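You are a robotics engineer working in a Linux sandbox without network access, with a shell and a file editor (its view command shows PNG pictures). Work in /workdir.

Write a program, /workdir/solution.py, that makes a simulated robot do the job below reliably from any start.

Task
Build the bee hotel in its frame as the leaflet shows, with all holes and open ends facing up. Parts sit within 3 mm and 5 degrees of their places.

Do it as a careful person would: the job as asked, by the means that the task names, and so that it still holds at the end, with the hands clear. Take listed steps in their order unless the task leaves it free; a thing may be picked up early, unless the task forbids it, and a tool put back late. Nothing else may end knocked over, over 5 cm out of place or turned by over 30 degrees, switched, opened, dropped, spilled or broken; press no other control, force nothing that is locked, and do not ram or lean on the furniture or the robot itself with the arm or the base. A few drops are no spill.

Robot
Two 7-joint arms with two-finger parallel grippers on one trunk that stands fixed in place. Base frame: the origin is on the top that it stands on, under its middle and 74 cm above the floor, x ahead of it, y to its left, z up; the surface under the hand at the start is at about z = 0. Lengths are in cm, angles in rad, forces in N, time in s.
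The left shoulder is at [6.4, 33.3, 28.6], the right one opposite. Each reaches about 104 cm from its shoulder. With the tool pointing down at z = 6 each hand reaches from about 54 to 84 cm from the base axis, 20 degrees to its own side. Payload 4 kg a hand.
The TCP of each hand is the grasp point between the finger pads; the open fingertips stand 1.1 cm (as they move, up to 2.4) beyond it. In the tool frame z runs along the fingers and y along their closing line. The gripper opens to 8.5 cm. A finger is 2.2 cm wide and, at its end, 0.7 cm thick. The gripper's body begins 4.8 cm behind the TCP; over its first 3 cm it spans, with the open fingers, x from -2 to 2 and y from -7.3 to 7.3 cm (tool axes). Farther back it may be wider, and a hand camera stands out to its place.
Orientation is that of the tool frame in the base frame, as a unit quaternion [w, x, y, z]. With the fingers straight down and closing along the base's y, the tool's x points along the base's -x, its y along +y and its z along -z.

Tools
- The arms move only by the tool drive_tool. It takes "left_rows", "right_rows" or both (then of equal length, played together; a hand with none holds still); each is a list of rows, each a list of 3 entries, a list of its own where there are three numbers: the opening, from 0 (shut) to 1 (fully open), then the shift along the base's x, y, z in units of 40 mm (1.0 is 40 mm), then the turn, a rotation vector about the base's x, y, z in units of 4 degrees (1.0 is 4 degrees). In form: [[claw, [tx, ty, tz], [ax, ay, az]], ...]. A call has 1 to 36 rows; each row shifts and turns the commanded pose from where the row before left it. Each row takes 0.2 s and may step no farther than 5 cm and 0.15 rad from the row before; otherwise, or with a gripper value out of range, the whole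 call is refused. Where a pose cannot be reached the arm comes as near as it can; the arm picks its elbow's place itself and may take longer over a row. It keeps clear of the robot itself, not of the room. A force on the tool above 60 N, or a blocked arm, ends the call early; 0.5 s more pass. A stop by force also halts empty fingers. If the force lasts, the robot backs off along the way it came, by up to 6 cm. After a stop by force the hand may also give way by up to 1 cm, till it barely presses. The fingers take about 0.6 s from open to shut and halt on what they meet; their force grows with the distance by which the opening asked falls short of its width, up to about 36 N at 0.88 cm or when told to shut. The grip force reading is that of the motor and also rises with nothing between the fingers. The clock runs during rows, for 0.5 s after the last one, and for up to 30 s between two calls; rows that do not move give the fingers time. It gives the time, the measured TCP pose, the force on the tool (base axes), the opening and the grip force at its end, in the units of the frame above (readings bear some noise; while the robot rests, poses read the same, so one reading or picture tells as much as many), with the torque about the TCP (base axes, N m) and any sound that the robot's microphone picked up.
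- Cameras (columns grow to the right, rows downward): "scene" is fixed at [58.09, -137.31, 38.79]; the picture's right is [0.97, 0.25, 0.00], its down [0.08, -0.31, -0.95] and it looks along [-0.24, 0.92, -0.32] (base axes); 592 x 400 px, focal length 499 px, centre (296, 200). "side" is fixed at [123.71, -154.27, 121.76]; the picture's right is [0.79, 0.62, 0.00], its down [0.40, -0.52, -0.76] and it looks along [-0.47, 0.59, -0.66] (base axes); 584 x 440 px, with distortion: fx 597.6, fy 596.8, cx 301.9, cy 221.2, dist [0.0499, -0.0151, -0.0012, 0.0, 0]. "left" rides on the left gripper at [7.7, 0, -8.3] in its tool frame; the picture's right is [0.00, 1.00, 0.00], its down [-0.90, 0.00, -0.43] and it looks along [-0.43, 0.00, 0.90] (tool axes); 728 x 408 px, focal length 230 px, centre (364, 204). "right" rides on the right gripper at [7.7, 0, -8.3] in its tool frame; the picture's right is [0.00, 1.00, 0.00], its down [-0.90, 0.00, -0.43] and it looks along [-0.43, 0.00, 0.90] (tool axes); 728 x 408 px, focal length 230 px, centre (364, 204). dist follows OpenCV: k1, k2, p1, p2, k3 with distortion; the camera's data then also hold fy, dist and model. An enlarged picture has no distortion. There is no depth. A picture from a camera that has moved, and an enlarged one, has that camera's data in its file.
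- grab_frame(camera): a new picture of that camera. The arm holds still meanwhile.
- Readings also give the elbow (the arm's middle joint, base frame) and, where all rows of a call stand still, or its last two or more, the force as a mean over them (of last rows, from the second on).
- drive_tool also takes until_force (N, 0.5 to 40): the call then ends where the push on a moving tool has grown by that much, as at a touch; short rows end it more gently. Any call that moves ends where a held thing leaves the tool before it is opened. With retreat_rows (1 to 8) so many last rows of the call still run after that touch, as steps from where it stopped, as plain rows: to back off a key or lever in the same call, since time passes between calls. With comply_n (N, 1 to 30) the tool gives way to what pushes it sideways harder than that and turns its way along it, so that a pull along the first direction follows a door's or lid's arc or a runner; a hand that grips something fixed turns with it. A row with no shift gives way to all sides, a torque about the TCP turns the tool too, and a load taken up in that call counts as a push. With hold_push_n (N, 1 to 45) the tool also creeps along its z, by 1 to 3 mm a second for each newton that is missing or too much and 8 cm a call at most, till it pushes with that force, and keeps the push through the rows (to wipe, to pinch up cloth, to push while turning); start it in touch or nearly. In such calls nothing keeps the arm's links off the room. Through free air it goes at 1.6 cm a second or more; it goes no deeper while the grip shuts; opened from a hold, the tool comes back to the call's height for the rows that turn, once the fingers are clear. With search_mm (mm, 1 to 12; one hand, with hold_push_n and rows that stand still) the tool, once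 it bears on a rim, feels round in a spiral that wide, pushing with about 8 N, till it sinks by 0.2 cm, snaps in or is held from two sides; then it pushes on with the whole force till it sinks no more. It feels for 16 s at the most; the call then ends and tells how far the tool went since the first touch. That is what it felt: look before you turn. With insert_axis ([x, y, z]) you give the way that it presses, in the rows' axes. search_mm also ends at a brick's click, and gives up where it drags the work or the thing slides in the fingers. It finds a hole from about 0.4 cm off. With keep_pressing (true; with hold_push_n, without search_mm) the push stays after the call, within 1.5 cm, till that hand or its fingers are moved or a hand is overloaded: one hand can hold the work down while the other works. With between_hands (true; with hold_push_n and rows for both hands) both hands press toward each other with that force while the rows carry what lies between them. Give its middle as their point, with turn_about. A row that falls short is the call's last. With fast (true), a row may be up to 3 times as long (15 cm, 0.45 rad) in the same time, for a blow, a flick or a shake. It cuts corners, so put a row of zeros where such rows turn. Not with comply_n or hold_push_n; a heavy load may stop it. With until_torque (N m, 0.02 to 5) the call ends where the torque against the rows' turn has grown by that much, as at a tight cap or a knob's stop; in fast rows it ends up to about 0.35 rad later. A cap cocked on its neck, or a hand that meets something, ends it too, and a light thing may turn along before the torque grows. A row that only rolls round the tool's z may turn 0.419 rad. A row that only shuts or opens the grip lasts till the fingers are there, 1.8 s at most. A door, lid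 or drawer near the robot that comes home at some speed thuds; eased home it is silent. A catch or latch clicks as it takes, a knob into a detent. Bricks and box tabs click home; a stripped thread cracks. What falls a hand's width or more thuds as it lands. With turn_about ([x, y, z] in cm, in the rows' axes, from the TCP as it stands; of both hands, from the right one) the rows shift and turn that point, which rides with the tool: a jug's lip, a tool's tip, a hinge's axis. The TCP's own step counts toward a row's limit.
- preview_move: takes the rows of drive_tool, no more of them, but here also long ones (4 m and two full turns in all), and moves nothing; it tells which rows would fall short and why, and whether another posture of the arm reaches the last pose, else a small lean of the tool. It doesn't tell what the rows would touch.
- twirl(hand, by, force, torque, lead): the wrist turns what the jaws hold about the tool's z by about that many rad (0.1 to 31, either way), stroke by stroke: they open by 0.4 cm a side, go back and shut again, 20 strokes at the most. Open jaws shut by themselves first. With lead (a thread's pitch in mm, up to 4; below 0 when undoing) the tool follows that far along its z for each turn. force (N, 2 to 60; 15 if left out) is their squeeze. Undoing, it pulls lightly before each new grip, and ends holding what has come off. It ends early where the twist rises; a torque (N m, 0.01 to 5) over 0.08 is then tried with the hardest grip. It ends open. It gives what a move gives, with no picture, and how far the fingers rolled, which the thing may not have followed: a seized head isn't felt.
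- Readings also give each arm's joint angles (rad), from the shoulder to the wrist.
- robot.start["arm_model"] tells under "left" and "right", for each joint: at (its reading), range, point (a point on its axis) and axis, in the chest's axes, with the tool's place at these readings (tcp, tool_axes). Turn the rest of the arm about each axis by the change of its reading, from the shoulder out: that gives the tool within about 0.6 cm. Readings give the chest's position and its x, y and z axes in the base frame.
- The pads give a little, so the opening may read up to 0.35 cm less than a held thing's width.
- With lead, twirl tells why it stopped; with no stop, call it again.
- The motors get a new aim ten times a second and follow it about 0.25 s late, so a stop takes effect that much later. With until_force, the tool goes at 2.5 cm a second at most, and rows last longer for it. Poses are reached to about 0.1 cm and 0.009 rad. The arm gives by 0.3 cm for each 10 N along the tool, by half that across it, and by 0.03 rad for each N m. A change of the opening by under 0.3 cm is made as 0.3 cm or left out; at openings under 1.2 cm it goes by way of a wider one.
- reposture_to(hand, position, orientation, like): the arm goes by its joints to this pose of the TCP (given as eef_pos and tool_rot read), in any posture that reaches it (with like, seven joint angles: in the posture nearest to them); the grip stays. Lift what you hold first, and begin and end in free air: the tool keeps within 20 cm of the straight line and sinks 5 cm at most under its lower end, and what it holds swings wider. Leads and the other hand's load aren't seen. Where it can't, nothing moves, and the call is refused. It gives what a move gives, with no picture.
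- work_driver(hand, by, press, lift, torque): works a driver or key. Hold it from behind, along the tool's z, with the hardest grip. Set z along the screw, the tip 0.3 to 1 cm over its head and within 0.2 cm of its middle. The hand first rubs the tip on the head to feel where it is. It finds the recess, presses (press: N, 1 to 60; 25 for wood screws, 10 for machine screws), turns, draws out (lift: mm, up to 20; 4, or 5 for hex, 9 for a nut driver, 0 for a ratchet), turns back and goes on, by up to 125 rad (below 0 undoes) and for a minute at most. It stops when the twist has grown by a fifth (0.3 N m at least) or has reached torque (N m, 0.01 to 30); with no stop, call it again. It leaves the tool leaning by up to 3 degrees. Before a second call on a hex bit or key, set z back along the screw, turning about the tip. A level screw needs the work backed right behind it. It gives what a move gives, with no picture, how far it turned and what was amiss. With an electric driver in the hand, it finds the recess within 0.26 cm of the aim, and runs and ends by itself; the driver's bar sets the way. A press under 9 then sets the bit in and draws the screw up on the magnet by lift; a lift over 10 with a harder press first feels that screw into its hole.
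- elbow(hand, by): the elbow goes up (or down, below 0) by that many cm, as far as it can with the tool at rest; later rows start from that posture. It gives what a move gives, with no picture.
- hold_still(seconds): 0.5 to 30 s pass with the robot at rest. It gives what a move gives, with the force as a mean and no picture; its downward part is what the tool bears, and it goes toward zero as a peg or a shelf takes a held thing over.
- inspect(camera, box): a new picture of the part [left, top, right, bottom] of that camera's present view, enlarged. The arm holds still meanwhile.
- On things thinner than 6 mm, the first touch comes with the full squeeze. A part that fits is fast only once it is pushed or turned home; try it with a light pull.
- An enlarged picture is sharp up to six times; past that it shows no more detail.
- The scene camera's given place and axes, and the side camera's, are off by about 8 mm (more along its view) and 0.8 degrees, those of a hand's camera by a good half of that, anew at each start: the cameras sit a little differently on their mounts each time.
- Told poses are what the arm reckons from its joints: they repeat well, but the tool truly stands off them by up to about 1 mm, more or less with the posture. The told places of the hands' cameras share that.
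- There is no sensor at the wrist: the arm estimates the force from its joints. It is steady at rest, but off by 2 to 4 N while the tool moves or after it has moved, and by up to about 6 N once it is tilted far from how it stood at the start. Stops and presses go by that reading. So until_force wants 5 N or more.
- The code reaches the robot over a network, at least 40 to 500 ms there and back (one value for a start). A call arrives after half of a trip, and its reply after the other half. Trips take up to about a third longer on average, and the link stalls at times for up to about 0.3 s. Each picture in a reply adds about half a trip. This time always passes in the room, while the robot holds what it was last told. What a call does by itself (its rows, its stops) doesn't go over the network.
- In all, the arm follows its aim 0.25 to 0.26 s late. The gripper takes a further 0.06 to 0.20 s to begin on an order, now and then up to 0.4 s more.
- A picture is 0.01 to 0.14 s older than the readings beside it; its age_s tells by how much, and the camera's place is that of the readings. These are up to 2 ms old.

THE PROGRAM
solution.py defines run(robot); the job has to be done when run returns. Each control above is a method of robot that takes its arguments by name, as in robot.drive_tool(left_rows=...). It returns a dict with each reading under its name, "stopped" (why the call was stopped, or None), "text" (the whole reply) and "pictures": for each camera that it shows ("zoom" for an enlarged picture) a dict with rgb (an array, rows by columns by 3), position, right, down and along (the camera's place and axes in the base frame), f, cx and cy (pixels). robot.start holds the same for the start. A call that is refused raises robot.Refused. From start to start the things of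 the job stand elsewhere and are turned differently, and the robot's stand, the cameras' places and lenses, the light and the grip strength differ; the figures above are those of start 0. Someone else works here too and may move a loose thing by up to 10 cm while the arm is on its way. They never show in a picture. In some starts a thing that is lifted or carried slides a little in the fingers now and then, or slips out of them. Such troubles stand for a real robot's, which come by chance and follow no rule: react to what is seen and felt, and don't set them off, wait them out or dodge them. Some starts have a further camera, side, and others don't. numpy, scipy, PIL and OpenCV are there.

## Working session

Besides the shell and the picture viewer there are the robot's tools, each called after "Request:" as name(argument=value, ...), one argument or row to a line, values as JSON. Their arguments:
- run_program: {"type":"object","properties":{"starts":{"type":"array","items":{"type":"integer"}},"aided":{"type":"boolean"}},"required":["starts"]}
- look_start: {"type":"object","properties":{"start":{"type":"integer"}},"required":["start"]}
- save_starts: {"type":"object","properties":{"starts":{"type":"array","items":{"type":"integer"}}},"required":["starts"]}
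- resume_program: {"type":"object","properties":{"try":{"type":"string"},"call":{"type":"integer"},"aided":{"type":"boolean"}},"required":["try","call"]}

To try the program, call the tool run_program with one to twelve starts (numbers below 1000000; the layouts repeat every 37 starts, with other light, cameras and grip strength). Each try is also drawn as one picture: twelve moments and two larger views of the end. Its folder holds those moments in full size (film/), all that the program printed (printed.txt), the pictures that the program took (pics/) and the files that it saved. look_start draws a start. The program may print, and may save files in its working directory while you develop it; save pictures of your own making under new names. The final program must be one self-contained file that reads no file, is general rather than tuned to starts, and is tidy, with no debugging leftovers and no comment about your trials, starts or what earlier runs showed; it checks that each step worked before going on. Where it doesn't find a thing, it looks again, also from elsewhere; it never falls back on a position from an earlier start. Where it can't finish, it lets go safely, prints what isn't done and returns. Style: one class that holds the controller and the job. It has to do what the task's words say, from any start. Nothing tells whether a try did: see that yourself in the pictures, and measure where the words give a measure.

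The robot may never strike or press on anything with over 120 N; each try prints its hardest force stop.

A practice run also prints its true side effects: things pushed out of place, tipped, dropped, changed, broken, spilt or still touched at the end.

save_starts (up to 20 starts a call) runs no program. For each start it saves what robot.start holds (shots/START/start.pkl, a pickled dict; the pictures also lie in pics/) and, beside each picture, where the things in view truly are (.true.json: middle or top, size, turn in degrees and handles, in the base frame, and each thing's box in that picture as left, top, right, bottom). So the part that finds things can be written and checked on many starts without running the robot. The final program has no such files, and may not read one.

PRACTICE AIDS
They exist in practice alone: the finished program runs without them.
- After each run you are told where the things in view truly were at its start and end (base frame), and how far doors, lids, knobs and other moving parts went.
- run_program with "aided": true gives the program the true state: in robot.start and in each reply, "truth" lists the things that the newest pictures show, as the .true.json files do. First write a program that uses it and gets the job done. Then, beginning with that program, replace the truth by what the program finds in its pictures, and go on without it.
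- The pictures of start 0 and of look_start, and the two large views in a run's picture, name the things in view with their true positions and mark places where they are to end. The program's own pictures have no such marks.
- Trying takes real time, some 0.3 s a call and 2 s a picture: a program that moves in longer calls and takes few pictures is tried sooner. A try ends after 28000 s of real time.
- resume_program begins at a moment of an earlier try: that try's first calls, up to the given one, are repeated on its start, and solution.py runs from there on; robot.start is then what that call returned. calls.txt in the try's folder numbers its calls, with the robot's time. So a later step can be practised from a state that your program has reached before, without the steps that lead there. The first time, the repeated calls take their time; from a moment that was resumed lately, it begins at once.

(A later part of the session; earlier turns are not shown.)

```bash
cd /workdir; cat src/e_robot.py
```

```text
# ---------------------------------------------------------------- the job

TRAVEL_HEIGHT = 11.5
CARRY_GAP = 1.3
PARKING = (42.0, 33.0, 40.0)
FALLEN_TILT = 12.0
SWEEP_RADII = (37.0, 44.0, 30.0)
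SWAYS = (0.0, 0.1, 0.1, 0.14, 0.0, 0.14, 0.18, 0.18, 0.22)
FRAME_MIDDLE = level(-12.0)
PROP = pose((-2.65, 0, FLOOR), (0, 12, 0))
MOUNT_SPREAD = [0.5, 0.5, 0.5, 0.6, 0.6, 0.6]


def standing(shape):
    """Uncertainty of a thing that stands on a level face."""
    return [0.5, 0.5, 0.0, 0.0, 0.0, 4.0 * bool(shape.symmetry)]


def adrift(shape, spread):
    """Uncertainty of a part that may lie in any way."""
    return spread * np.array([1, 1, 1, 10, 10, 10 * bool(shape.symmetry)])


def foot_of(shape):
    """The corners of a part's foot; of a round one, its middle."""
    corners = shape.solids[0].corners
    return corners[corners[:, 2] == 0] * bool(shape.symmetry)


def best_of(parts):
    return max(parts, key=lambda part: part.merit)


def overlap(item, other):
    """Whether two things would take up the same room."""
    cores = [(b, apply(inverse(b.pose) @ a.pose, a.shape.skin)) for a, b in ((item, other), (other, item))]
    return any(inside(b.shape.solids, points).any() for b, points in cores)


def sits_at(part, place):
    """Whether a part is within 3 mm and 5 degrees of a place."""
    offset, symmetry = inverse(place) @ part.pose, part.shape.symmetry
    yaw = (heading(offset[:, 0]) + symmetry / 2) % symmetry - symmetry / 2 if symmetry else 0.0
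    shift = apply(offset, part.shape.middle) - part.shape.middle
    return np.linalg.norm(shift) < 0.3 and np.hypot(tilt(offset), yaw) < 5


class BeeHotel:
    """Drives the right arm, keeps track of the parts and builds them in one by one."""

    def __init__(self, robot):
        self.robot = robot
        self.reply = robot.start
        self.aim = self.measured()
        self.gap = FULL_GAP
        self.camera_in_tool = inverse(self.aim) @ self.told_pose(robot.start["pictures"]["right"])
        self.mounts = {"right": np.eye(4), "scene": np.eye(4)}
        self.overview = self.view_of(robot.start["pictures"]["scene"], "scene")
        self.random = np.random.default_rng(0)
        self.steps = leaflet()
        self.frame, self.fixtures, self.hazard = None, [], None
        self.loose, self.built, self.missed = [], [], []
        self.held, self.in_hand = None, None
        self.attempts = 0

    def things(self):
        return [self.frame, *self.built, *self.loose]

    def scenery(self):
        """All that may hide a part."""
        return self.things() + self.fixtures + [self.held] * bool(self.held)

    def place_of(self, step):
        return self.frame.pose @ step.place

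    def hotel(self):
        """The frame, and the parts built into it at the places where it holds them."""
        return [self.frame, *(thing(step.shape, self.place_of(step)) for step in self.steps[:len(self.built)])]

    # ------------------------------------------------------------ moving

    def measured(self):
        w, x, y, z = self.reply["right_tool_rot"]
        return pose(self.reply["right_eef_pos"], np.degrees(Rotation.from_quat([x, y, z, w]).as_rotvec()))

    def drive(self, path, **options):
        """Plays the poses as rows; tells whether the tool got to their end."""
        for first in range(0, len(path), 36):
            rows = []
            for goal in path[first:first + 36]:
                shift, turn = difference(self.aim, goal)
                rows.append([min(1.0, self.gap / FULL_GAP), (shift / 4).tolist(), (turn / 4).tolist()])
                self.aim = goal
            self.reply = self.robot.drive_tool(right_rows=rows, **options)
            shift, turn = difference(self.aim, self.measured())
            short = self.reply["stopped"] or np.linalg.norm(shift) > 1.2 or np.linalg.norm(turn) > 5
            if short:
                self.note("! short", shift, turn, np.array(self.reply["right_joint angles"])) if not self.reply["stopped"] else 0
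                self.aim = self.measured()
            self.check_hold()
            if short:
                return False
        return True

    def check_hold(self):
        """Raises InterruptedError if the fingers have lost their part."""
        if self.held and self.reply["right_finger_gap"] < gap_for(self.held.shape, inverse(self.in_hand)) - 0.45:
            part, self.held = self.held, None
            part.pose = self.aim @ self.in_hand
            self.missed.append(part)
            raise InterruptedError(f"the {part.shape.name} slipped out of the fingers")

    def route(self, goals, stride):
        """Poses that lead through the goals on arcs about the arm's column, none of which dips below its ends."""
        path, last = [], self.aim
        for goal in goals:
            start, end, lowest = to_polar(last), to_polar(goal), min(self.bottom(last), self.bottom(goal))
            shares = np.linspace(0, 1, 13)[1:-1] if np.abs(end - start).max() > 3 else []
            between = [self.raised(from_polar(start + share * (end - start)), lowest) for share in shares]
            fine = [last, *map(leaned_into_reach, between), goal]
            moves = [difference(a, b) for a, b in zip(fine, fine[1:])]
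            cost = np.r_[0, np.cumsum([max(np.linalg.norm(s) / stride, np.linalg.norm(t) / 7.5, 1e-6)
                                       for s, t in moves])]
            for spent in np.linspace(0, cost[-1], int(cost[-1]) + 2)[1:]:
                i = min(np.searchsorted(cost, spent), len(moves)) - 1
                share = (spent - cost[i]) / (cost[i + 1] - cost[i])
                path.append(nudged(fine[i], share * moves[i][0], share * moves[i][1]))
            last = goal
        return path

    def move(self, *goals, stride=4.0, rest=1, **options):
        return self.drive(self.route(goals, stride) + [goals[-1]] * rest, **options)

    def set_gap(self, gap):
        self.gap = gap
        self.drive([self.aim] * 2)

    def bottom(self, tool):
        """The height of the lowest point of the gripper and of what it holds."""
        points = [apply(tool, gripper_points(self.gap))]
        if self.held:
            points.append(corners_of(thing(self.held.shape, tool @ self.in_hand)))
        return np.vstack(points)[:, 2].min()

    def raised(self, tool, lowest=TRAVEL_HEIGHT):
        """The pose lifted till the fingers, and what they hold, clear that height."""
        return nudged(tool, UP * max(0.0, lowest - self.bottom(tool)))

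    def rise(self):
        self.move(leaned_into_reach(self.raised(self.aim)), stride=1.5)

    def cross(self, goal, **options):
        """Up, across and down to the goal, over the tops of all parts; tells whether the tool got there."""
        lowest = TRAVEL_HEIGHT + 1.5 * bool(self.held)
        above = [leaned_into_reach(self.raised(leaned_into_reach(self.raised(tool, lowest)), lowest))
                 for tool in (self.aim, goal)]
        detour = away_from_column(above[0]) + away_from_column(above[1])[::-1]
        apart = np.abs(to_polar(above[0]) - to_polar(above[1]))[[1, 3]].max() > 15
        arrived = self.move(above[0], *detour * int(apart), above[1], goal, **options)
        shift, turn = difference(self.aim, self.measured())
        self.aim = nudged(self.aim, 0.5 * shift, 0.5 * turn)
        return arrived

    def unwind(self):
        """Brings the arm, high in free air, back to its plain posture with the elbow up."""
        self.note("! unwind", np.array(self.reply["right_joint angles"]))
        self.cross(from_polar([40.0, 0.0, 32.0, 180.0, 0, 0]))
        with suppress(self.robot.Refused):
            self.reply = self.robot.reposture_to(
                hand="right", position=self.reply["right_eef_pos"], orientation=self.reply["right_tool_rot"],
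                like=[0.0, 0.2, 0.0, 1.5, 0.0, 1.4, 0.0])
        self.aim = self.measured()

    def travel(self, goal):
        """Takes the empty hand to the goal, from the plain posture if the arm has wound up or falls short."""
        if abs(self.reply["right_joint angles"][2]) < 1.3 and self.cross(goal):
            return True
        self.unwind()
        return self.cross(goal)

    def lower(self, distance, stride, force):
        """Feels its way straight down; gives how much of the distance is left."""
        floor, left = self.measured()[2, 3] - distance, distance
        while not self.move(nudged(self.aim, -UP * left), stride=stride, rest=0, until_force=force):
            before, left = left, self.measured()[2, 3] - floor
            if before - left < 0.15 or left < 0.1:
                return left
        return 0.0

    def park_left_arm(self):
        """Takes the left hand up and over to its own side, out of the right arm's way."""
        for goal in ((42.0, self.reply["left_eef_pos"][1] + 5, 38.0), PARKING, PARKING):
            shift = np.subtract(goal, self.reply["left_eef_pos"])
            count = int(np.linalg.norm(shift) / 4) + 1
            self.reply = self.robot.drive_tool(left_rows=[[1.0, (shift / count / 4).tolist(), [0.0] * 3]] * count)
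        if np.linalg.norm(np.subtract(PARKING, self.reply["left_eef_pos"])) > 3:
            self.note("! park", np.array(self.reply["left_eef_pos"]))
            self.reply = self.robot.reposture_to(hand="left", position=list(PARKING), orientation=[0.0, 0.0, 1.0, 0.0])

    # ------------------------------------------------------------ looking

    @staticmethod
    def told_pose(picture):
        axes = np.column_stack([picture["right"], picture["down"], picture["along"]])
        return pose(picture["position"], np.degrees(Rotation.from_matrix(axes).as_rotvec()))

    def view_of(self, picture, camera):
        """The picture, brightened if it is dim, with its camera's corrected pose."""
        image = cv2.GaussianBlur(picture["rgb"].astype(np.float32), (0, 0), 0.7)
        told = self.told_pose(picture)
        tool = told @ inverse(self.camera_in_tool) if camera == "right" else self.measured()
        view = SimpleNamespace(
            image=image * 105 / np.clip(image.mean(), 50, 105), camera=camera,
            focal=picture["f"], centre=np.array([picture["cx"], picture["cy"]]) - 0.5,
            pose=told @ self.mounts[camera], tool=tool,
            gripper=obstacle(gripper_solids(self.reply["right_finger_gap"]), tool))
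        view.usable = usable_part(view)
        return view

    def look(self):
        return self.view_of(self.robot.grab_frame(camera="right")["pictures"]["right"], "right")

    def look_from(self, tools):
        views = []
        for tool in tools:
            self.travel(leaned_into_reach(tool))
            views.append(self.look())
        return views

    def look_closely(self, view, points):
        """An enlarged view of the points by a camera that hasn't moved since its last view."""
        pixels, size = project(view, points.reshape(-1, 3))[0], np.array(view.image.shape[1::-1])
        low = np.clip(pixels.min(axis=0) - 8, 0, size - 30)
        high = np.clip(pixels.max(axis=0) + 8, low + 30, size)
        reply = self.robot.inspect(camera=view.camera, box=[int(n) for n in (*low, *high)])
        return self.view_of(reply["pictures"]["zoom"], view.camera)

    def look_across(self):
        """An enlarged view of the frame and the held part by the scene camera; none if it misses the frame."""
        if not self.overview:
            return []
        view = self.look_closely(self.overview, np.vstack([corners_of(self.frame), corners_of(self.held)]))
        fit([view], [(self.frame, np.zeros(6))], self.scenery(), (0.25, 0.15, 0.1), [0.1, 0.1, 0.1, 0.02, 0.02, 0.1])
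        self.note("    across", support([view], self.frame, self.scenery()))
        return [view] if support([view], self.frame, self.scenery())[0] > 0.45 else []

    def sweep(self, radius):
        """Views of the whole work area, taken on an arc about the arm's column."""
        bearings = np.arange(-66.0, 70.0, 19.0)[::-1 if to_polar(self.aim)[1] > 0 else 1]
        self.move(leaned_into_reach(self.raised(self.aim, 25.0)), rest=0)
        return self.look_from([from_polar([radius, bearing, 27.0, 90.0, 0, 0]) for bearing in bearings])

    def circle(self, middle):
        """Views of a spot from its four sides."""
        tools = [middle @ level(yaw=side) @ downward(-4.0, 0, 21.0, 0) for side in range(0, 360, 90)]
        return self.look_from(sorted(tools, key=lambda tool: to_polar(tool)[3]))

    def ring(self, spot):
        """Four slanting views of a spot, taken well in front of the arm's column."""
        radius, bearing = to_polar(level(max(spot[0], 24.0), spot[1]))[:2]
        middle, tools = level(*SHOULDER[:2], 0, bearing), []
        for side, outward in ((1, -1), (1, 1), (-1, 1), (-1, -1)):
            away = np.clip(radius, 34, 60) + 11 * outward
            tools.append(middle @ downward(away, -5.0 * side, 18.0 + 0.5 * spot[2], 180 - 90 * side))
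        return self.look_from(tools)

    # ------------------------------------------------------------ finding

    def calibrate(self, views, items, reaches):
        """Fits the things and the hand camera's mount to the views together."""
        loose = [(item, standing(item.shape)) for item in items]
        self.mounts["right"] = self.mounts["right"] @ fit(views, loose, items, reaches, MOUNT_SPREAD)

    def calibrate_scene_camera(self):
        """Fits the scene camera's pose to the frame; the camera stays unused if no pose fits well."""
        view = self.look_closely(self.overview, corners_of(self.frame) + np.array([[[-3, -3, -3]], [[3, 3, 3]]]))
        told, seen, fits = view.pose, thing(FRAME, self.frame.pose), []
        scan([view], seen, self.loose, told, [span(4.0, 0.1), span(4.0, 0.1), 0, 0, 0, 0])
        for x, y in product(span(0.4, 0.2), repeat=2):
            view.pose = self.frame.pose @ inverse(seen.pose) @ told @ level(x, y)
            fit([view], [(self.frame, np.zeros(6))], self.loose, (0.4, 0.3, 0.2, 0.15, 0.1), [1, 1, 1.5, 0.8, 0.8, 0.8])
            fits.append((support([view], self.frame, self.loose)[0], view.pose))
        share, self.overview.pose = max(fits, key=itemgetter(0))
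        self.mounts["scene"] = inverse(told) @ self.overview.pose
        self.note("scene", np.r_[difference(np.eye(4), self.mounts["scene"])], (share, sum(f[0] > 0.85 for f in fits)))
        if share < 0.8:
            self.overview = None

    @staticmethod
    def spot_frame(views):
        """The frame's rough pose, or None."""
        (corner, far), cell = WORK_AREA, 0.25
        size = tuple(int(n) for n in (far - corner) / cell)
        plan = cv2.GaussianBlur(plan_of_edges(views, WALL_TOP, corner, size, cell), (0, 0), 0.8)
        points, tangents = level_edges(FRAME, WALL_TOP)
        for x, y, yaw in best_matches(plan, corner, cell, points - FRAME_MIDDLE[:3, 3], tangents, range(0, 360, 3)):
            return level(x, y, 0, yaw) @ inverse(FRAME_MIDDLE)
        return None

    def measure_frame(self, rough, close, wide):
        """Calibrates the hand camera's mount on the frame; tells whether the views then agree."""
< truncated lines 304-622 >
...    return height_map(self.things() + without(self.fixtures, but) + unsure, margin)

    def way_to(self, goal):
        """Resting poses of the held part that lead to above the goal; a board first follows its slot."""
        shape, grip, start = self.held.shape, inverse(self.in_hand), self.aim @ self.in_hand
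        way = []
        for holder in self.fixtures[1:] * bool(shape.seat):
            if inside(holder.shape.solids, start[None, :3, 3] + 0.4 * UP)[0]:
                way = along_slot(shape, grip, start, goal, holder, self.heights(1.0, but=holder))
        return way + low_way(shape, grip, [start, *way][-1], goal, self.heights(1.0), self.hazard)

    def legs_to(self, goal, gap):
        """Tool poses that take the held part to above the goal without short dips; a leg ends after each climb."""
        grip, last, way = inverse(self.in_hand), self.aim @ self.in_hand, self.way_to(goal)
        levels = grey_closing([last[2, 3]] + [where[2, 3] + gap for where in way], size=9, mode="nearest")[1:]
        legs = [[]]
        for where, height in zip(way, levels):
            where = nudged(where, UP * (height - where[2, 3]))
            climb = where[2, 3] - last[2, 3]
            if abs(climb) > 0.3:
                legs[-1].append(nudged(last, UP * climb) if climb > 0 else nudged(where, -UP * climb))
            if climb > 1.5:
                legs.append([])
            legs[-1].append(where)
            last = where
        return [[leaned_into_reach(where @ grip) for where in leg] for leg in legs]

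    def carry(self, goal):
        """Carries the held part to above the goal, low so that it can't fall far; tells whether it got there."""
        gap, corners = CARRY_GAP, self.held.shape.solids[0].corners
        for _ in range(8):
            planned, legs = self.in_hand, self.legs_to(goal, gap)
            self.note("  way", [(len(leg), round(float((leg[-1] @ planned)[2, 3]), 1)) for leg in legs].__repr__())
            for leg in legs:
                arrived = self.move(*leg, stride=1.5, rest=0, until_force=15)
                if arrived and leg is legs[-1]:
                    return True
                if not arrived:
                    self.note("! carry stopped", self.reply["stopped"], self.aim[:3, 3], np.array(self.reply["right_force"]))
                    gap += 1.0
                view = self.look()
                self.check_grip(view)
                self.review(view)
                if not arrived or np.abs(apply(self.in_hand, corners) - apply(planned, corners)).max() > 0.5:
                    break
        return False

    def release(self, play):
        """Opens the fingers by that much and rises clear of the part."""
        part, self.held = self.held, None
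        part.pose, part.cover = self.measured() @ self.in_hand, -1.0
        self.set_gap(gap_for(part.shape, inverse(self.in_hand)) + play)
        clear = max(TRAVEL_HEIGHT, corners_of(part)[:, 2].max() + 2 * play)
        self.move(leaned_into_reach(self.raised(self.aim, clear)), stride=1.0)
        return part

    def lift(self):
        self.move(leaned_into_reach(self.raised(self.aim)), stride=1.0, until_force=20)
        self.check_grip(self.look())

    def turn_upright(self, step):
        """Turns a board that was taken as it lay upright over its place; tells whether this grip will do there."""
        self.lift()
        cost, turn = self.placings(step, inverse(self.in_hand))
        above = self.raised(self.place_of(step) @ step.approach @ level(yaw=turn) @ inverse(self.in_hand))
        return cost < np.inf and self.cross(leaned_into_reach(above), stride=1.5)

    def set_down(self):
        """Sets the held part down on a free spot, upright if the grip allows it."""
        self.lift()
        distance = np.hypot(MAP_X - self.aim[0, 3], MAP_Y - self.aim[1, 3])
        tolls = 2 * self.hazard + 30 * np.maximum(self.hazard - 2, 0) + 0.03 * distance
        for _ in range(4):
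            tolls += self.random.uniform(0, 0.5, tolls.shape)
            shape, grip = self.held.shape, inverse(self.in_hand)
            spot = self.prop(shape, grip)[1] if edgewise(grip) else free_spot(shape, grip, self.heights(2.0), tolls)
            self.note("! set down", spot[:3, 3], spot[:3, 2], to_polar(spot @ inverse(self.in_hand)))
            if self.cross(leaned_into_reach(self.raised(spot @ grip)), stride=1.5):
                break
            tolls += 20 * (np.hypot(MAP_X - spot[0, 3], MAP_Y - spot[1, 3]) < 7)
        self.check_grip(self.look())
        if self.move(nudged(spot, UP * 1.2) @ inverse(self.in_hand), stride=1.0, until_force=12):
            self.check_grip(self.look())
            self.move(nudged(spot, UP * 0.4) @ inverse(self.in_hand), stride=0.5, until_force=12)
        self.lower(1.0, 0.12, 8)
        self.note("! down", np.r_[difference(spot, self.measured() @ self.in_hand)])
        part = self.release(1.5)
        part.pose = nudged(spot, (part.pose - spot)[:3, 3] * (1, 1, 0))
        self.loose.append(part)

    # ------------------------------------------------------------ placing

    def track_frame(self, view):
        """Follows the frame, with all that is built into it, as it shifts between its cleats."""
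        before = self.frame.pose
        self.frame.pose = level(*before[:2, 3], 0, heading(before[:, 0]))
        fit([view], [(self.frame, [0.2, 0.2, 0.05, 0.1, 0.1, 0.5])], self.scenery(), (0.35, 0.2, 0.12, 0.08))
        for part in self.built:
            part.pose = self.frame.pose @ inverse(before) @ part.pose
        self.note("    frame", self.frame.pose[:3, 3], heading(self.frame.pose[:, 0]), support([view], self.frame, self.scenery()))

    def sight(self, step):
        """Looks at the held part and at the frame; gives the part's place, which for a cane goes by the plate."""
        view = self.look()
        self.held.pose = view.tool @ self.in_hand
        self.track_frame(view)
        self.check_grip(view)
        if step.shape.cane:
            plate = next(part for part in self.built if part.shape is CANE_PLATE)
            fit([view], [(plate, [0.1, 0.1, 0.03, 0.1, 0.1, 0.5])], self.scenery(), (0.2, 0.12, 0.08))
            return plate.pose @ level(-PLATE_X, 0, -LEDGE_TOP) @ step.place
        return self.place_of(step)

    def align(self, goal):
        """Corrects the aim till the readings put the held part's foot at the goal; tells whether the way was free."""
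        shape = self.held.shape
        foot = foot_of(shape)
        for attempt in range(10):
            now = self.measured() @ self.in_hand
            miss = apply(inverse(goal) @ now, foot) - foot
            if np.max(np.abs(miss) / (*shape.slack, 0.3)) < 0.45 + 0.05 * attempt:
                break
            shift, turn = difference(now, goal)
            gain = 1.0 if np.linalg.norm(shift) > 0.15 else 0.7
            correction = nudged(now, gain * shift, gain * turn) @ inverse(now)
            if not self.move(correction @ self.aim, stride=1.0, until_force=20):
                self.note("! align blocked")
                return False
        self.note("    aligned", attempt, np.r_[difference(np.eye(4), inverse(goal) @ self.measured() @ self.in_hand)])
        return True

    def height_over(self, place):
        return (self.measured() @ self.in_hand)[2, 3] - place[2, 3]

    def hover(self, step, place, turn):
        """Brings the held part to just above its place, from the side if it must; tells whether it got there."""
        lowest, beside = step.entry + 0.4 - place[2, 3], place @ step.approach
        way = [(beside, max(self.height_over(place), lowest)), (beside, lowest), (place, lowest)]
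        tools = [nudged(where, UP * height) @ turn @ inverse(self.in_hand) for where, height in way]
        self.move(*map(leaned_into_reach, tools), stride=1.0, until_force=10)
        self.note("! hover stopped", difference(self.aim, tools[-1])[0]) if self.reply["stopped"] else 0
        return np.linalg.norm(difference(self.aim, tools[-1])[0]) < 0.6

    def sway_down(self, sway):
        """Feels for a tight opening just below by swaying while it sinks."""
        foot, turn = self.aim @ self.in_hand, np.degrees(0.8 * sway / max(self.held.shape.length, 6.0))
        swings = np.sin(2 * np.pi * np.arange(1, 37)[:, None] / (9, 7.2, 12)) * (sway, sway, turn)
        self.drive([nudged(foot @ level(x, y, 0, yaw), -UP * sunk) @ inverse(self.in_hand)
                    for (x, y, yaw), sunk in zip(swings, np.linspace(0.2, 0.65, len(swings)))], until_force=12)

    def insert(self, step, turn, sway):
        """Brings the held part from just above its place down to its seat; tells whether it got there.
        A cane, once it is in its hole, draws the loose plate back to the middle."""
        depth = step.entry - step.place[2, 3]
        goal = self.sight(step) @ turn
        if not self.align(nudged(goal, UP * (depth + 0.3))):
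            return False
        if sway:
            self.sway_down(sway)
        left = self.lower(self.height_over(goal) - depth + 0.9, 0.15, 8)
        self.note("  entry", left, np.r_[difference(np.eye(4), inverse(goal) @ self.measured() @ self.in_hand)] - [0, 0, depth, 0, 0, 0])
        goal = self.sight(step) @ turn
        self.note("  entered", np.r_[difference(np.eye(4), inverse(goal) @ self.measured() @ self.in_hand)] - [0, 0, depth, 0, 0, 0])
        foot = apply(inverse(goal) @ self.held.pose, foot_of(step.shape))
        if foot[:, 2].max() > depth - 0.35 or tilt(self.held.pose) > 3:
            return False
        if step.shape.cane:
            self.move(nudged(self.aim, (self.place_of(step) - goal)[:3, 3] * (1, 1, 0)), rest=0)
        left = self.lower(self.height_over(goal) - max(0.3, step.shape.sink), 0.45, 15)
        if left < 0.3 and not step.shape.sink:
            self.move(nudged(self.aim, -UP * 0.7), stride=0.12, rest=0, until_force=8)
        self.note("  seated", left, np.r_[difference(np.eye(4), inverse(goal) @ self.measured() @ self.in_hand)])
        return self.height_over(goal) < 0.3 + step.shape.sink

    def place(self, step):
        """Brings the held part to its seat; tells whether it got there."""
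        turn = level(yaw=self.placings(step, inverse(self.in_hand))[1])
        if not self.carry(self.place_of(step) @ step.approach @ turn):
            return False
        for sway in SWAYS:
            place = self.sight(step)
            tool = nudged(place, UP * step.shape.sink) @ turn @ inverse(self.in_hand)
            if clearance(tool, step.shape.width, self.hotel()) < -0.15:
                self.note("! no room")
                return False
            if self.hover(step, place, turn) and self.insert(step, turn, sway):
                return True
            self.move(self.raised(nudged(self.aim, UP), step.entry + 0.5), stride=0.5)
        return False

    def check_seat(self, step, part):
        """Looks at a part just released: it counts as built in if it is seen at its place, else as missed."""
        view, seen = self.look(), thing(part.shape, self.place_of(step))
        self.built.append(seen)
        self.track_frame(view)
        if not part.shape.symmetry:
            scan([view], seen, self.scenery(), seen.pose, [0, 0, 0, span(2.4, 0.4), span(2.4, 0.4), 0])
        spread = [0.2, 0.2, 0.1, 0.5, 0.5, 1.0 * bool(part.shape.symmetry)]
        fit([view], [(seen, spread)], self.scenery(), (0.3, 0.2, 0.12, 0.08))
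        self.note("  check", np.r_[difference(np.eye(4), inverse(self.place_of(step)) @ seen.pose)], support([view], seen, self.scenery()))
        seated = support([view], seen, self.scenery())[0] >= 0.6 and sits_at(seen, self.place_of(step))
        if not seated or self.upside_down(view, seen):
            self.missed.append(self.built.pop())
        self.review(view)

    # ------------------------------------------------------------ building

    def attempt(self, step):
        """One attempt at a step; it may only get as far as finding the part or standing it up."""
        self.search([step.shape])
        parts = [part for part in self.loose if part.shape is step.shape]
        for part in parts:
            if sits_at(part, self.place_of(step)):
                self.note("! found in place")
                self.loose = without(self.loose, part)
                self.built.append(part)
                return
        part, grip, direct = self.choose(step, parts)
        if direct and step.shape is DRILLED_BLOCK:
            if not self.gauge(part):
                return
            part, grip, direct = self.choose(step, [part])
        if self.take(part, grip):
            if (direct or step.shape.seat and self.turn_upright(step)) and self.place(step):
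                self.check_seat(step, self.release(0.5))
            else:
                self.set_down()

    def carry_out(self, step):
        done = len(self.built)
        for self.attempts in range(14):
            try:
                self.attempt(step)
            except InterruptedError as loss:
                self.note("LOST", self.aim[:3, 3])
                print(f"{loss}; looking for it")
                self.rise()
            if len(self.built) > done:
                return
        raise RuntimeError(f"the {step.shape.name} could not be set in its place")

    def check_hotel(self):
        """Looks at the hotel from all sides; gives the steps whose parts aren't seen in their places."""
        self.gap = FULL_GAP
        views = self.circle(self.frame.pose @ FRAME_MIDDLE)
        hotel = [(item, standing(item.shape)) for item in (self.frame, *self.built)]
        fit(views, hotel, self.scenery(), (0.2, 0.12, 0.08))
        self.note("final", *[(support(views, part, self.scenery())[0], 100 * np.linalg.norm((part.pose - self.place_of(step))[:3, 3])) for step, part in zip(self.steps, self.built)])
        return [step for step, part in zip(self.steps, self.built)
                if support(views, part, self.scenery())[0] < 0.4 or not sits_at(part, self.place_of(step))]

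    def withdraw(self):
        """Puts down whatever is still held and lifts the hand clear."""
        with suppress(InterruptedError, self.robot.Refused):
            if self.held:
                self.set_down()
        self.move(leaned_into_reach(self.raised(self.aim, 25.0)), stride=2.0)

    def build(self):
        try:
            self.park_left_arm()
            self.survey()
            for step in self.steps:
                self.note("== step", len(self.built), "t", self.reply["t"])
                self.carry_out(step)
            undone = self.check_hotel()
        except (RuntimeError, self.robot.Refused) as trouble:
            print(f"Stopping: {trouble}")
            self.note("FAILED", repr(trouble))
            undone = self.steps[len(self.built):]
        self.withdraw()
        print("Not done: " + ", ".join(step.shape.name for step in undone) if undone else "The bee hotel is built.")
```

```bash
cd /workdir; sed -n 300,625p src/e_robot.py
```

```text
        return None

    def measure_frame(self, rough, close, wide):
        """Calibrates the hand camera's mount on the frame; tells whether the views then agree."""
        middles = []
        for view in close:
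            seen = thing(FRAME, rough)
            ranges = [span(2.0, 0.2), span(2.0, 0.2), span(1.2, 0.6), 0, 0, span(2, 2)]
            scan([view], seen, [], rough @ FRAME_MIDDLE, ranges)
            fit([view], [(seen, [1, 1, 1, 0.3, 0.3, 3])], [], (0.4, 0.3, 0.2))
            middles.append((seen.pose @ FRAME_MIDDLE)[:3, 3])
        middle = np.mean(middles, axis=0) * (1, 1, 0)
        shift = pose(np.mean([(middle - m) @ view.pose[:3, :3] for m, view in zip(middles, close)], axis=0))
        self.frame = thing(FRAME, level(*middle, heading(seen.pose[:, 0])) @ inverse(FRAME_MIDDLE))
        self.mounts["right"] = self.mounts["right"] @ shift
        for view in close + wide:
            view.pose = view.pose @ shift
        self.calibrate(close + wide, [self.frame], (0.4, 0.3, 0.2, 0.15, 0.1))
        return min(support([view], self.frame, [])[0] for view in close) > 0.7

    def missing(self, shape):
        """How many parts of that shape are not known to be anywhere."""
        return sum(step.shape is shape for step in self.steps) - sum(item.shape is shape for item in self.scenery())

    def candidates(self, views, shape, area, count):
        """Up to count parts of that shape that the views may show standing ready in the area."""
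        corner, cell = np.array(area[0]), 0.15
        size = tuple(int(n) for n in (area[1] - corner) / cell)
        plan = plan_of_edges(views, shape.seat + shape.top, corner, size, cell)
        points, tangents = level_edges(shape, shape.top)
        yaws = np.arange(0, 180, 24 / np.linalg.norm(points[:, :2], axis=1).max()) if shape.symmetry else [0]
        fixed, found = [self.frame, *self.built], []
        for x, y, yaw in islice(best_matches(plan, corner, cell, points, tangents, yaws), 80):
            near = best_views(views, np.array([x, y, shape.seat + shape.top]), 4)
            parts = [thing(shape, level(x, y, shape.seat, yaw + turn), shape.holder - 0.1)
                     for turn in range(0, max(shape.symmetry, 1), 180)]
            off = off_colour(near, parts[0], fixed)
            if off > 0.3 or any(overlap(parts[0], other) for other in fixed):
                continue
            for part in parts:
                fit(near, [(part, standing(shape))], fixed, (0.3, 0.2, 0.12))
                part.merit = support(near, part, fixed)[0] - 0.8 * max(0.0, off - 0.08)
            found.append(best_of(parts))
            if len(found) == count:
                break
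        return found

    def find_parts(self, views, area=WORK_AREA):
        """Adds to the loose parts those missing ones that the views show standing ready in the area."""
        found = [part for shape in KIT if self.missing(shape)
                 for part in self.candidates(views, shape, area, self.missing(shape) + 5)]
        for part in sorted(found, key=lambda part: -part.merit):
            if part.merit > 0.55 and self.missing(part.shape) and not any(overlap(part, t) for t in self.loose):
                self.loose.append(part)
        self.missed = [part for part in self.missed if self.missing(part.shape)]

    def rated(self, views, shape, where):
        """A part fitted to the views from that pose, with a merit that favours its top showing and pointing up."""
        part, things = thing(shape, where, pivot=pose(shape.middle)), self.scenery()
        views = showing(views, part, self.things())
        fit(views, [(part, adrift(shape, 0.5))], things, (0.45, 0.3, 0.2, 0.12))
        share, count = support(views, part, things)
        off = off_colour(views, part, self.things())
        taken = any(np.linalg.norm(middle_of(part) - middle_of(other)) < 1.5 for other in self.built + self.loose)
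        sunk = max(0.0, -0.3 - corners_of(part)[:, 2].min())
        part.merit = (share * min(1.0, count / 80, 0.4 + 0.2 * len(views)) - 0.8 * max(0.0, off - 0.15) - taken - sunk
                      + 0.15 * openness(views, part, things) + 0.02 * part.pose[2, 2])
        return part

    def locate(self, views, shape, last=None):
        """The missing part of that shape that the views most likely show, anywhere or near where it last was."""
        heights = height_map(self.things() + self.fixtures, 0)
        area = around(middle_of(last), 17) if last else WORK_AREA
        guesses = [part.pose for part in self.candidates(views, shape, area, 3) + [last] * bool(last)]
        guesses += [self.place_of(step) for step in self.steps[len(self.built):] if step.shape is shape]
        found = [self.rated(views, shape, where) for where in guesses]
        for attempt in range(6 if last else 2):
            if last and attempt % 2 == 0:
                swarm = tumbled(last, heights, self.random)
            else:
                swarm = scattered(shape, area, heights, self.random)
            guesses = likely_poses(views, shape, swarm, heights, self.things(), self.random)
            found += [self.rated(views, shape, where) for where in guesses]
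            found += [self.rated(views, shape, where) for where in twins(shape, best_of(found).pose)]
            part = best_of(found)
            if attempt and part.merit > 0.75:
                break
        if tilt(part.pose) < 2.5:
            part.pose = level(*part.pose[:3, 3], heading(part.pose[:, 0]))
        elif not shape.symmetry:
            part.pose = part.pose @ level(yaw=heading(part.pose[2]))
        self.note("  locate", shape.name, middle_of(part), part.pose[:3, 2], part.merit)
        return part

    def search_near(self, last):
        """Looks round where a missing part last was, and again round what it finds if that is off the middle."""
        self.gap = FULL_GAP
        for attempt in range(2):
            part = self.locate(self.ring(middle_of(last)), last.shape, last)
            if part.merit > 0.6 and (attempt or np.linalg.norm((middle_of(part) - middle_of(last))[:2]) < 8):
                self.loose.append(part)
                return
            if part.merit < 0.4:
                return
            last = part

    def search(self, shapes):
        """Looks for missing parts where they were last missed, and for those of the shapes all over the work area."""
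        while self.missed:
            part = self.missed.pop()
            if self.missing(part.shape):
                self.search_near(part)
        for radius in SWEEP_RADII:
            if any(map(self.missing, shapes)):
                views = self.sweep(radius)
                self.find_parts(views)
                self.note("  search", radius, *[shape.name for shape in filter(self.missing, KIT)])
                for shape in filter(self.missing, shapes):
                    self.search_near(self.locate(views, shape))

    def survey(self):
        """Finds the frame and the parts, and calibrates the cameras on them."""
        for radius in SWEEP_RADII:
            self.mounts["right"] = np.eye(4)
            wide = self.sweep(radius)
            rough = self.spot_frame(wide)
            close = [] if rough is None else self.circle(rough @ FRAME_MIDDLE)
            if close and self.measure_frame(rough, close, wide):
                break
        else:
            raise RuntimeError("the frame was not found")
        self.find_parts(close + wide)
        self.calibrate(close + wide, self.things(), (0.2, 0.15, 0.1))
        self.calibrate_scene_camera()
        self.search(KIT)
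        self.map_bench()

    def map_bench(self):
        """Notes from the places of the frame and the parts where the cleats, the holders and the bench are."""
        groups = [[part for part in self.loose if part.shape.holder == height]
                  for height in {part.shape.holder for part in self.loose} - {0.0}]
        self.fixtures = [obstacle(CLEATS + FLOOR_AND_RING, self.frame.pose), *map(holder_of, groups)]
        self.hazard = hazard_map(self.things())

    def forget(self, part):
        self.loose = without(self.loose, part)
        self.missed.append(part)

    def confirm(self, view, part, least=0.6):
        """Fits a loose part to the view; forgets it if it should be seen there and isn't."""
        before = part.pose; 0 and self.note()
        spread = standing(part.shape) if tilt(part.pose) < FALLEN_TILT else adrift(part.shape, 0.08)
        fit([view], [(part, spread)], self.scenery(), (0.4, 0.3, 0.2, 0.12))
        share, count = support([view], part, self.scenery())
        self.note("  seen" if least > 0.5 else "  gone", part.shape.name, np.r_[difference(before, part.pose)][[0, 1, 5]], (share, count)) if least > 0.5 or (share < least and count > 30) else 0
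        if share < least and count > 30:
            self.forget(part)
            return False
        return True

    def upside_down(self, view, part):
        """Whether the view shows a part's holes to be at the other end than its pose has them."""
        return openness([view], part, self.scenery()) < -0.7

    def review(self, view):
        """Checks that the loose parts near the hand are still where they were; forgets any that aren't."""
        for part in self.loose:
            if np.linalg.norm(part.pose[:2, 3] - view.tool[:2, 3]) < 22 and best_views([view], middle_of(part), 1):
                before = part.pose
                self.confirm(view, part, least=0.4)
                part.pose = before

    # ------------------------------------------------------------ picking

    @staticmethod
    def awkwardness(tool, gap, things):
        """Cost of a tool pose: infinite where the arm can't take it or the gripper has no room."""
        room = 0.0 if strain(tool) else clearance(tool, gap, things)
        aside = max(0.0, abs(heading(wrist_of(tool) - SHOULDER)) - 60)
        return np.inf if room < 0.03 else 1 / min(room, 1.2) + ((to_polar(tool)[3] - 180) / 150) ** 4 + 0.25 * aside

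    def whim(self):
        """A chance cost that grows with the attempts at a step, so that a grip that failed isn't tried for ever."""
        return self.random.uniform(0, 0.6 * self.attempts)

    def placings(self, step, grip):
        """(cost, turn) of the best way round in which a part in that grip can be set in its place."""
        place, hotel = nudged(self.place_of(step), UP * step.shape.sink), self.hotel()
        return min((self.awkwardness(place @ level(yaw=turn) @ grip, step.shape.width + 0.4, hotel), turn)
                   for turn in range(0, 360, step.shape.symmetry or 15))

    def top_grip(self, step, part):
        """(cost, grip) of the best grip on an upright part in which it can go straight to its place."""
        shape, best = part.shape, (np.inf, None)
        others = [COLUMN, *without(self.things(), part)]
        for lean in sorted(range(-15, 43, 3), key=abs):
            for turn in range(0, 360, shape.grip_step) if 0.25 * abs(lean) < best[0] else ():
                grip = level(yaw=turn) @ grip_pose(shape, lean)
                cost = 0.25 * abs(lean) + self.awkwardness(part.pose @ grip, shape.width + 1.2, others) + self.whim()
                if cost < best[0]:
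                    best = min(best, (cost + self.placings(step, grip)[0], grip), key=itemgetter(0))
        return best

    def prop(self, shape, grip):
        """(cost, pose) of the best way to lean a shelf held edgewise in the frame, so that its faces can be gripped."""
        on_end, ways = pose(turn=(0, np.copysign(90, grip[0, 2]), 0)) @ pose(-shape.middle), []
        for y, yaw in product((0, -3.5, 3.5), (-90, 90)):
            spot = self.frame.pose @ PROP @ level(-shape.width / 2, y, shape.length / 2, yaw) @ on_end
            cost = self.awkwardness(spot @ grip, shape.height + 1.5, [COLUMN, *self.hotel()])
            ways.append((cost if tilt(spot @ grip @ TOOL_DOWN) < 72 else np.inf, spot))
        return min(ways, key=lambda way: (way[0], tilt(way[1] @ grip @ TOOL_DOWN)))

    def any_grip(self, part):
        """(cost, grip) of the best grip on a part that lies in any way."""
        others, best = [COLUMN, *without(self.things(), part)], (np.inf, None)
        grips = [(cost + self.whim(), grip) for cost, grip in grips_from_all_sides(part)]
        for cost, grip in sorted(grips, key=itemgetter(0)):
            if cost > best[0]:
                break
            tool, gap = part.pose @ grip, gap_for(part.shape, grip) + 1.2
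            room = 0.0 if strain(tool) else min(clearance(nudged(tool, way_out(tool, d)), gap, others) for d in (0, 2))
            if room > 0.08:
                cost += 0.15 / room + 4 * (clearance(tool, gap, self.fixtures) < 0.08)
                cost += self.prop(part.shape, grip)[0] if edgewise(grip) else 0.0
                best = min(best, (cost, grip), key=itemgetter(0))
        return best

    def choose(self, step, parts):
        """The part to take for the step, the grip, and whether the part can go to its place in that grip."""
        upright = [part for part in parts if tilt(part.pose) < FALLEN_TILT]
        fallen = [part for part in parts if tilt(part.pose) >= FALLEN_TILT]
        for group, direct in ((fallen, False), (upright, True), (upright, False)):
            choices = [(*(self.top_grip(step, part) if direct else self.any_grip(part)), part) for part in group]
            cost, grip, part = min(choices, default=(np.inf, None, None), key=lambda choice: choice[0] + 0.05
                                   * np.linalg.norm((choice[2].pose - self.place_of(step))[:2, 3]))
            if cost < np.inf:
                self.note("pick" if direct else "! rescue", step.shape.name, cost, part.pose[:3, 3], to_polar(part.pose @ grip))
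                return part, grip, direct
        raise RuntimeError(f"the {step.shape.name} " + ("can't be gripped as it lies" if parts else "was not found"))

    def gauge(self, block):
        """Measures from straight above which side of a nearly square block is the longer; tells whether it is there."""
        radius, bearing = to_polar(block.pose)[:2]
        above = from_polar([radius + 1.0, bearing, 18.0 + block.pose[2, 3], 40.0 if radius < 35 else 180.0, 0, 0])
        view, = self.look_from([above @ pose(-self.camera_in_tool[:3, 3] * (1, 1, 0))])
        if not self.confirm(view, block):
            return False
        view = self.look_closely(view, corners_of(block))
        seen = thing(block.shape, block.pose)
        fit([view], [(seen, [0.1, 0.1, 0.2, 0, 0, 1])], [], (0.12, 0.08))
        points, tangents = visible_edges(view, seen, [])
        planes, miss, _ = match_edges(view, points, tangents, 0.1)
        local = apply(inverse(seen.pose), points)
        beyond = -miss * np.sign(dot(planes, (points - seen.pose[:3, 3]) * (1, 1, 0)))
        sides = [beyond[side * local[:, axis] > 2.3] for axis in (0, 1) for side in (-1, 1)]
        excess = [np.median(side) if len(side) else 0.0 for side in sides]
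        self.note("  gauge", np.array([sum(excess[:2]) + block.shape.length, sum(excess[2:]) + block.shape.width]) * 10, *map(len, sides))
        if sum(excess[:2]) + block.shape.length > sum(excess[2:]) + block.shape.width:
            block.pose = block.pose @ level(yaw=90)
        return True

    def take(self, part, grip):
        """Closes the fingers on a loose part; tells whether they hold it."""
        gap = gap_for(part.shape, grip)
        self.gap = min(FULL_GAP, gap + 4.0)
        above = self.raised(part.pose @ grip, max(TRAVEL_HEIGHT, corners_of(part)[:, 2].max() + 2))
        if not self.travel(leaned_into_reach(above)):
            return False
        view = self.look()
        self.review(view)
        if self.missed or not self.confirm(view, part):
            return False
        if self.upside_down(view, part):
            self.note("! upside down")
            part.pose = twins(part.shape, part.pose)[1]
            return False
        goal = part.pose @ grip
        self.gap = gap + 1.2
        entry = nudged(goal, way_out(goal, self.raised(goal, corners_of(part)[:, 2].max() + 0.8)[2, 3] - goal[2, 3]))
        self.move(entry, until_force=15)
        self.move(goal, stride=0.6, until_force=12)
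        if self.confirm(self.look(), part) and np.linalg.norm(difference(self.measured(), part.pose @ grip)[0]) < 0.4:
            self.set_gap(0.0)
            self.note("    gap", self.reply["right_finger_gap"])
            if abs(self.reply["right_finger_gap"] - gap) < 0.3:
                shift, turn = difference(inverse(grip), inverse(self.measured()) @ part.pose)
                self.held, self.in_hand = part, nudged(inverse(grip), shift * (1, 0, 1), turn * (0, 1, 0))
                self.loose = without(self.loose, part)
                self.note("  gripped")
                return True
            self.set_gap(gap + 1.2)
            self.forget(part)
        self.note("! take failed", difference(self.measured(), part.pose @ grip)[0])
        self.move(entry, stride=1.5)
        return False

    # ------------------------------------------------------------ carrying

    def track_held(self, views):
        """Follows the held part as it slides or turns between the pads; gives the share of its edges that agree."""
        part, tool, things = self.held, views[0].tool, self.things() + self.fixtures
        kept, slid = (thing(part.shape, tool @ self.in_hand, pivot=inverse(self.in_hand)) for _ in range(2))
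        scan(views, slid, things, tool, [span(1.8, 0.15), 0, span(1.8, 0.15), 0, span(21, 1.5), 0])
        for guess in (kept, slid):
            fit(views, [(guess, [0.2, 0.1, 0.2, 0.5, 1.5, 0.5])], things, (0.3, 0.2, 0.12, 0.08))
            shares, counts = np.transpose([support([view], guess, things) for view in views])
            guess.merit = np.average(shares, weights=np.minimum(counts, 30) + 1e-6)
        best = slid if kept.merit < 0.85 and slid.merit > kept.merit + 0.07 else kept
        part.pose, self.in_hand = best.pose, inverse(tool) @ best.pose
        self.note("    in hand", np.r_[difference(self.gripped, self.in_hand)], *[support([view], part, things) for view in views], "SLID" * (best is slid))
        return best.merit

    def check_grip(self, view):
        """Measures how the part sits in the fingers, from the hand camera's view and from across the bench."""
        self.held.pose = view.tool @ self.in_hand
        if self.track_held([view, *self.look_across()]) < 0.6:
            self.track_held([view])

    def heights(self, margin, but=None):
        """The height map of all that is known, with a berth for missed parts and for the leaflet behind the gable."""
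        unsure = [obstacle([disc(13, 0, CANE_HEIGHT)], level(*part.pose[:2, 3])) for part in self.missed]
        unsure.append(obstacle(LEAFLET_ZONE, self.frame.pose))
        return height_map(self.things() + without(self.fixtures, but) + unsure, margin)

    def way_to(self, goal):
        """Resting poses of the held part that lead to above the goal; a board first follows its slot."""
```

```bash
cd /workdir; cat dev/drop.py; cat dev/rep.py; cat dev/dr.sh dev/dr.py; cat src/z_dev.py; ls runs | tail -20
```

```text
class Drop(Dev):
    dropped = []
    def survey(self):
        super().survey()
        if KEEP: self.steps = [s for k, s in enumerate(self.steps) if k in KEEP]
    def missing(self, shape):
        return max(0, super().missing(shape))
    def carry(self, goal):
        k = int(self.tag[4:])
        if self.dropped.count(k) < DROPS.get(k, 0):
            rng = np.random.default_rng(int(abs(self.frame.pose[0, 3]) * 1e6) + k + 100 * len(self.dropped))
            path = self.route([p for leg in self.legs_to(goal, CARRY_GAP) for p in leg], 1.5)
            cum = np.cumsum([0] + [np.linalg.norm((a - b)[:3, 3]) for a, b in zip(path, path[1:])])
            if cum[-1] < 8: return super().carry(goal)
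            self.dropped.append(k)
            i = int(np.clip(np.searchsorted(cum, rng.uniform(max(2, cum[np.argmax([(p @ self.in_hand)[2, 3] > LOW for p in path])]), cum[-1])), 2, len(path) - 1))
            self.drive(path[:i - 1], until_force=15)
            rows = []; g = (gap_for(self.held.shape, inverse(self.in_hand)) + 0.5) / FULL_GAP
            for p in path[i - 1:i + 1]:
                s, t = difference(self.aim, p); rows.append([g, (s / 4).tolist(), (t / 4).tolist()]); self.aim = p
            self.reply = self.robot.drive_tool(right_rows=rows, until_force=15); self.aim = self.measured()
            self.note('! FORCED DROP', self.held.shape.name, (path[i] @ self.in_hand)[:3, 3])
            self.reply = self.robot.drive_tool(right_rows=[[g, [0, 0, 0], [0, 0, 0]]] * 2 + [[g, [0, 0, 0.25], [0, 0, 0]]] * 4); self.in_hand = inverse(self.measured()) @ self.aim @ self.in_hand; self.aim = self.measured()
            self.set_gap(0.0); self.check_grip(self.look())
        return super().carry(goal)
    def carry_out(self, step):
        self.count = getattr(self, 'count', -1) + 1; self.tag = 'step%d' % self.count
        try: super().carry_out(step)
        except RuntimeError as e:
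            self.note('FAILED', repr(e)); print('skip', self.count, e)
            if self.held: self.set_down()
            self.steps = without(self.steps, step)
            for p in [p for p in self.loose if p.shape is step.shape and tilt(p.pose) > FALLEN_TILT][:1]:
                self.loose = without(self.loose, p); self.fixtures.append(obstacle(p.shape.solids, p.pose))
def run(robot):
    h = Drop(robot)
    try: h.build()
    finally: h.save()
"""rep.py RUN [starts]: condensed report of the notes"""
import re,sys,glob
for d in sorted(glob.glob(f'/workdir/runs/{sys.argv[1]}_start*'),key=lambda d:int(d.split('start')[1])):
    s=d.split('start')[1]
    if sys.argv[2:] and s not in sys.argv[2:]: continue
    print('#####',s); step=None; last=None
    for l in open(d+'/notes.txt'):
        l=l.rstrip()
        if l.startswith('== step'): step=l.split()[2]
        m=re.search(r'in hand \[(.*?)\] \((.*?),',l); show=False
        if m:
            v=[float(x) for x in m.group(1).split()]
            show=(max(map(abs,v[:3]))>0.3 or max(map(abs,v[3:]))>2 or float(m.group(2))<0.75) and not(last and last[0]==step and max(abs(a-b)*w for a,b,w in zip(v,last[1],[5,5,5,1,1,1]))<1) or 'SLID' in l
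            if show: last=(step,v)
        elif l.startswith(('LOST',)): print(step,'LOST',l[-30:])
        elif l.startswith(('FAILED','STOP','  search','  gone','  lost','!')): show=True
        elif l.startswith('  gauge'): show='nan' in l
        elif l.startswith('  entry'): show=float(l.split()[1])>0.29
        elif l.startswith('  seated'): show=float(l.split()[1])>0.2
        elif l.startswith(('  check','    across','  seen')): show=float(re.search(r'\((.*?),',l).group(1))<(0.5 if 'across' in l else 0.75)
        if show: print(step,re.sub(' +',' ',l)[:115])
r=$1; shift
for s in "$@"; do echo "#### $s"; grep -E "^== step|^!|locate|FAILED|check|STOP" ../runs/${r}_start$s/notes.txt | grep -v "unwind\|! down" | sed 's/  */ /g; s/ shelf//; s/\(\.[0-9]\)[0-9] /\1 /g; s/\[ /[/g' | cut -c1-100 | head -${N:-26}; done
"""dr.py RUN starts...: the story of each drop"""
import re,sys,glob
for s in sys.argv[2:]:
    print('#####',s); on=False; n=0; prev=None
    for l in open(f'/workdir/runs/{sys.argv[1]}_start{s}/notes.txt'):
        l=re.sub(' +',' ',l.rstrip()).replace('[ ','[')
        if l.startswith('== step'): step=l.split()[2]; on=False; n=0
        if 'FORCED' in l or 'LOST' in l: on=True
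        if on and l.startswith(('!','FAILED',' locate','pick',' check',' gone')) :
            n+=1
            if l.startswith('pick'): l=l[:l.index('[')]+l[l.rindex('#'):]
            if n<=int(__import__('os').environ.get('N',9)) or l.startswith('FAILED'): print(step,l[:105])


import pickle, time
np.set_printoptions(precision=3, suppress=True, linewidth=200)
class Dev(BeeHotel):
    def __init__(self, robot):
        self.log = []; self.trace = []; self.notes = open('notes.txt', 'w'); self.tag = 'survey'
        super().__init__(robot)
    def view_of(self, picture, camera):
        v = super().view_of(picture, camera)
        if not hasattr(self, 'steps'): return v
        ok, jpg = cv2.imencode('.png', picture['rgb'])
        self.log.append(dict(tag=self.tag, pic={k: w for k, w in picture.items() if k != 'rgb'}, png=jpg, gap=self.reply['right_finger_gap'], mount=self.mounts[camera].copy(), camera=camera, tool=self.measured(), cit=self.camera_in_tool,
                             frame=None if self.frame is None else self.frame.pose.copy(), loose=[(t.shape.name, t.pose.copy()) for t in self.loose], built=[(t.shape.name, t.pose.copy()) for t in self.built], held=self.held and (self.held.shape.name, self.in_hand.copy())))
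        return v
    def drive(self, path, **options):
        try: ok = super().drive(path, **options)
        except InterruptedError:
            self.note('  lost in path of', len(path), 'foot', self.missed[-1].pose[:3, 3]); raise
        r = self.reply
        s, t = difference(path[-1], self.measured())
        self.trace.append((self.tag, len(path), options, r['t'], r['right_eef_pos'], s, t, r['right_force'], r['right_finger_gap'], r['right_joint angles'], r['stopped']))
        if r['stopped'] and not options: self.note('STOP', r['stopped'])
        return ok
    def save(self):
        pickle.dump(self.log, open('log.pkl', 'wb')); pickle.dump(self.trace, open('trace.pkl', 'wb')); self.notes.close()
    def note(self, *a):
        if a[0] == '== step': a = (a[0], getattr(self, 'count', a[1] - 1) + 1, *a[2:]); self.tag = 'step%d' % a[1]
        if a[0] == '  gripped': self.gripped = self.in_hand; return
        print(*[('(%.2f,%d)' % x if isinstance(x, tuple) and len(x) == 2 else '%.2f' % x if isinstance(x, float) else x.round(2) if isinstance(x, np.ndarray) else x) for x in a], '#%d' % (len(self.log) - 1), file=self.notes)
def run(robot):
    h = Dev(robot)
    try: h.build()
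    finally: h.save()
036_start191
036_start192
036_start193
036_start194
037_start222
037_start224
037_start228
037_start232
037_start235
037_start238
038_start223
038_start226
038_start228
038_start231
038_start235
039_start225
039_start230
039_start233
039_start238
040_start225
```

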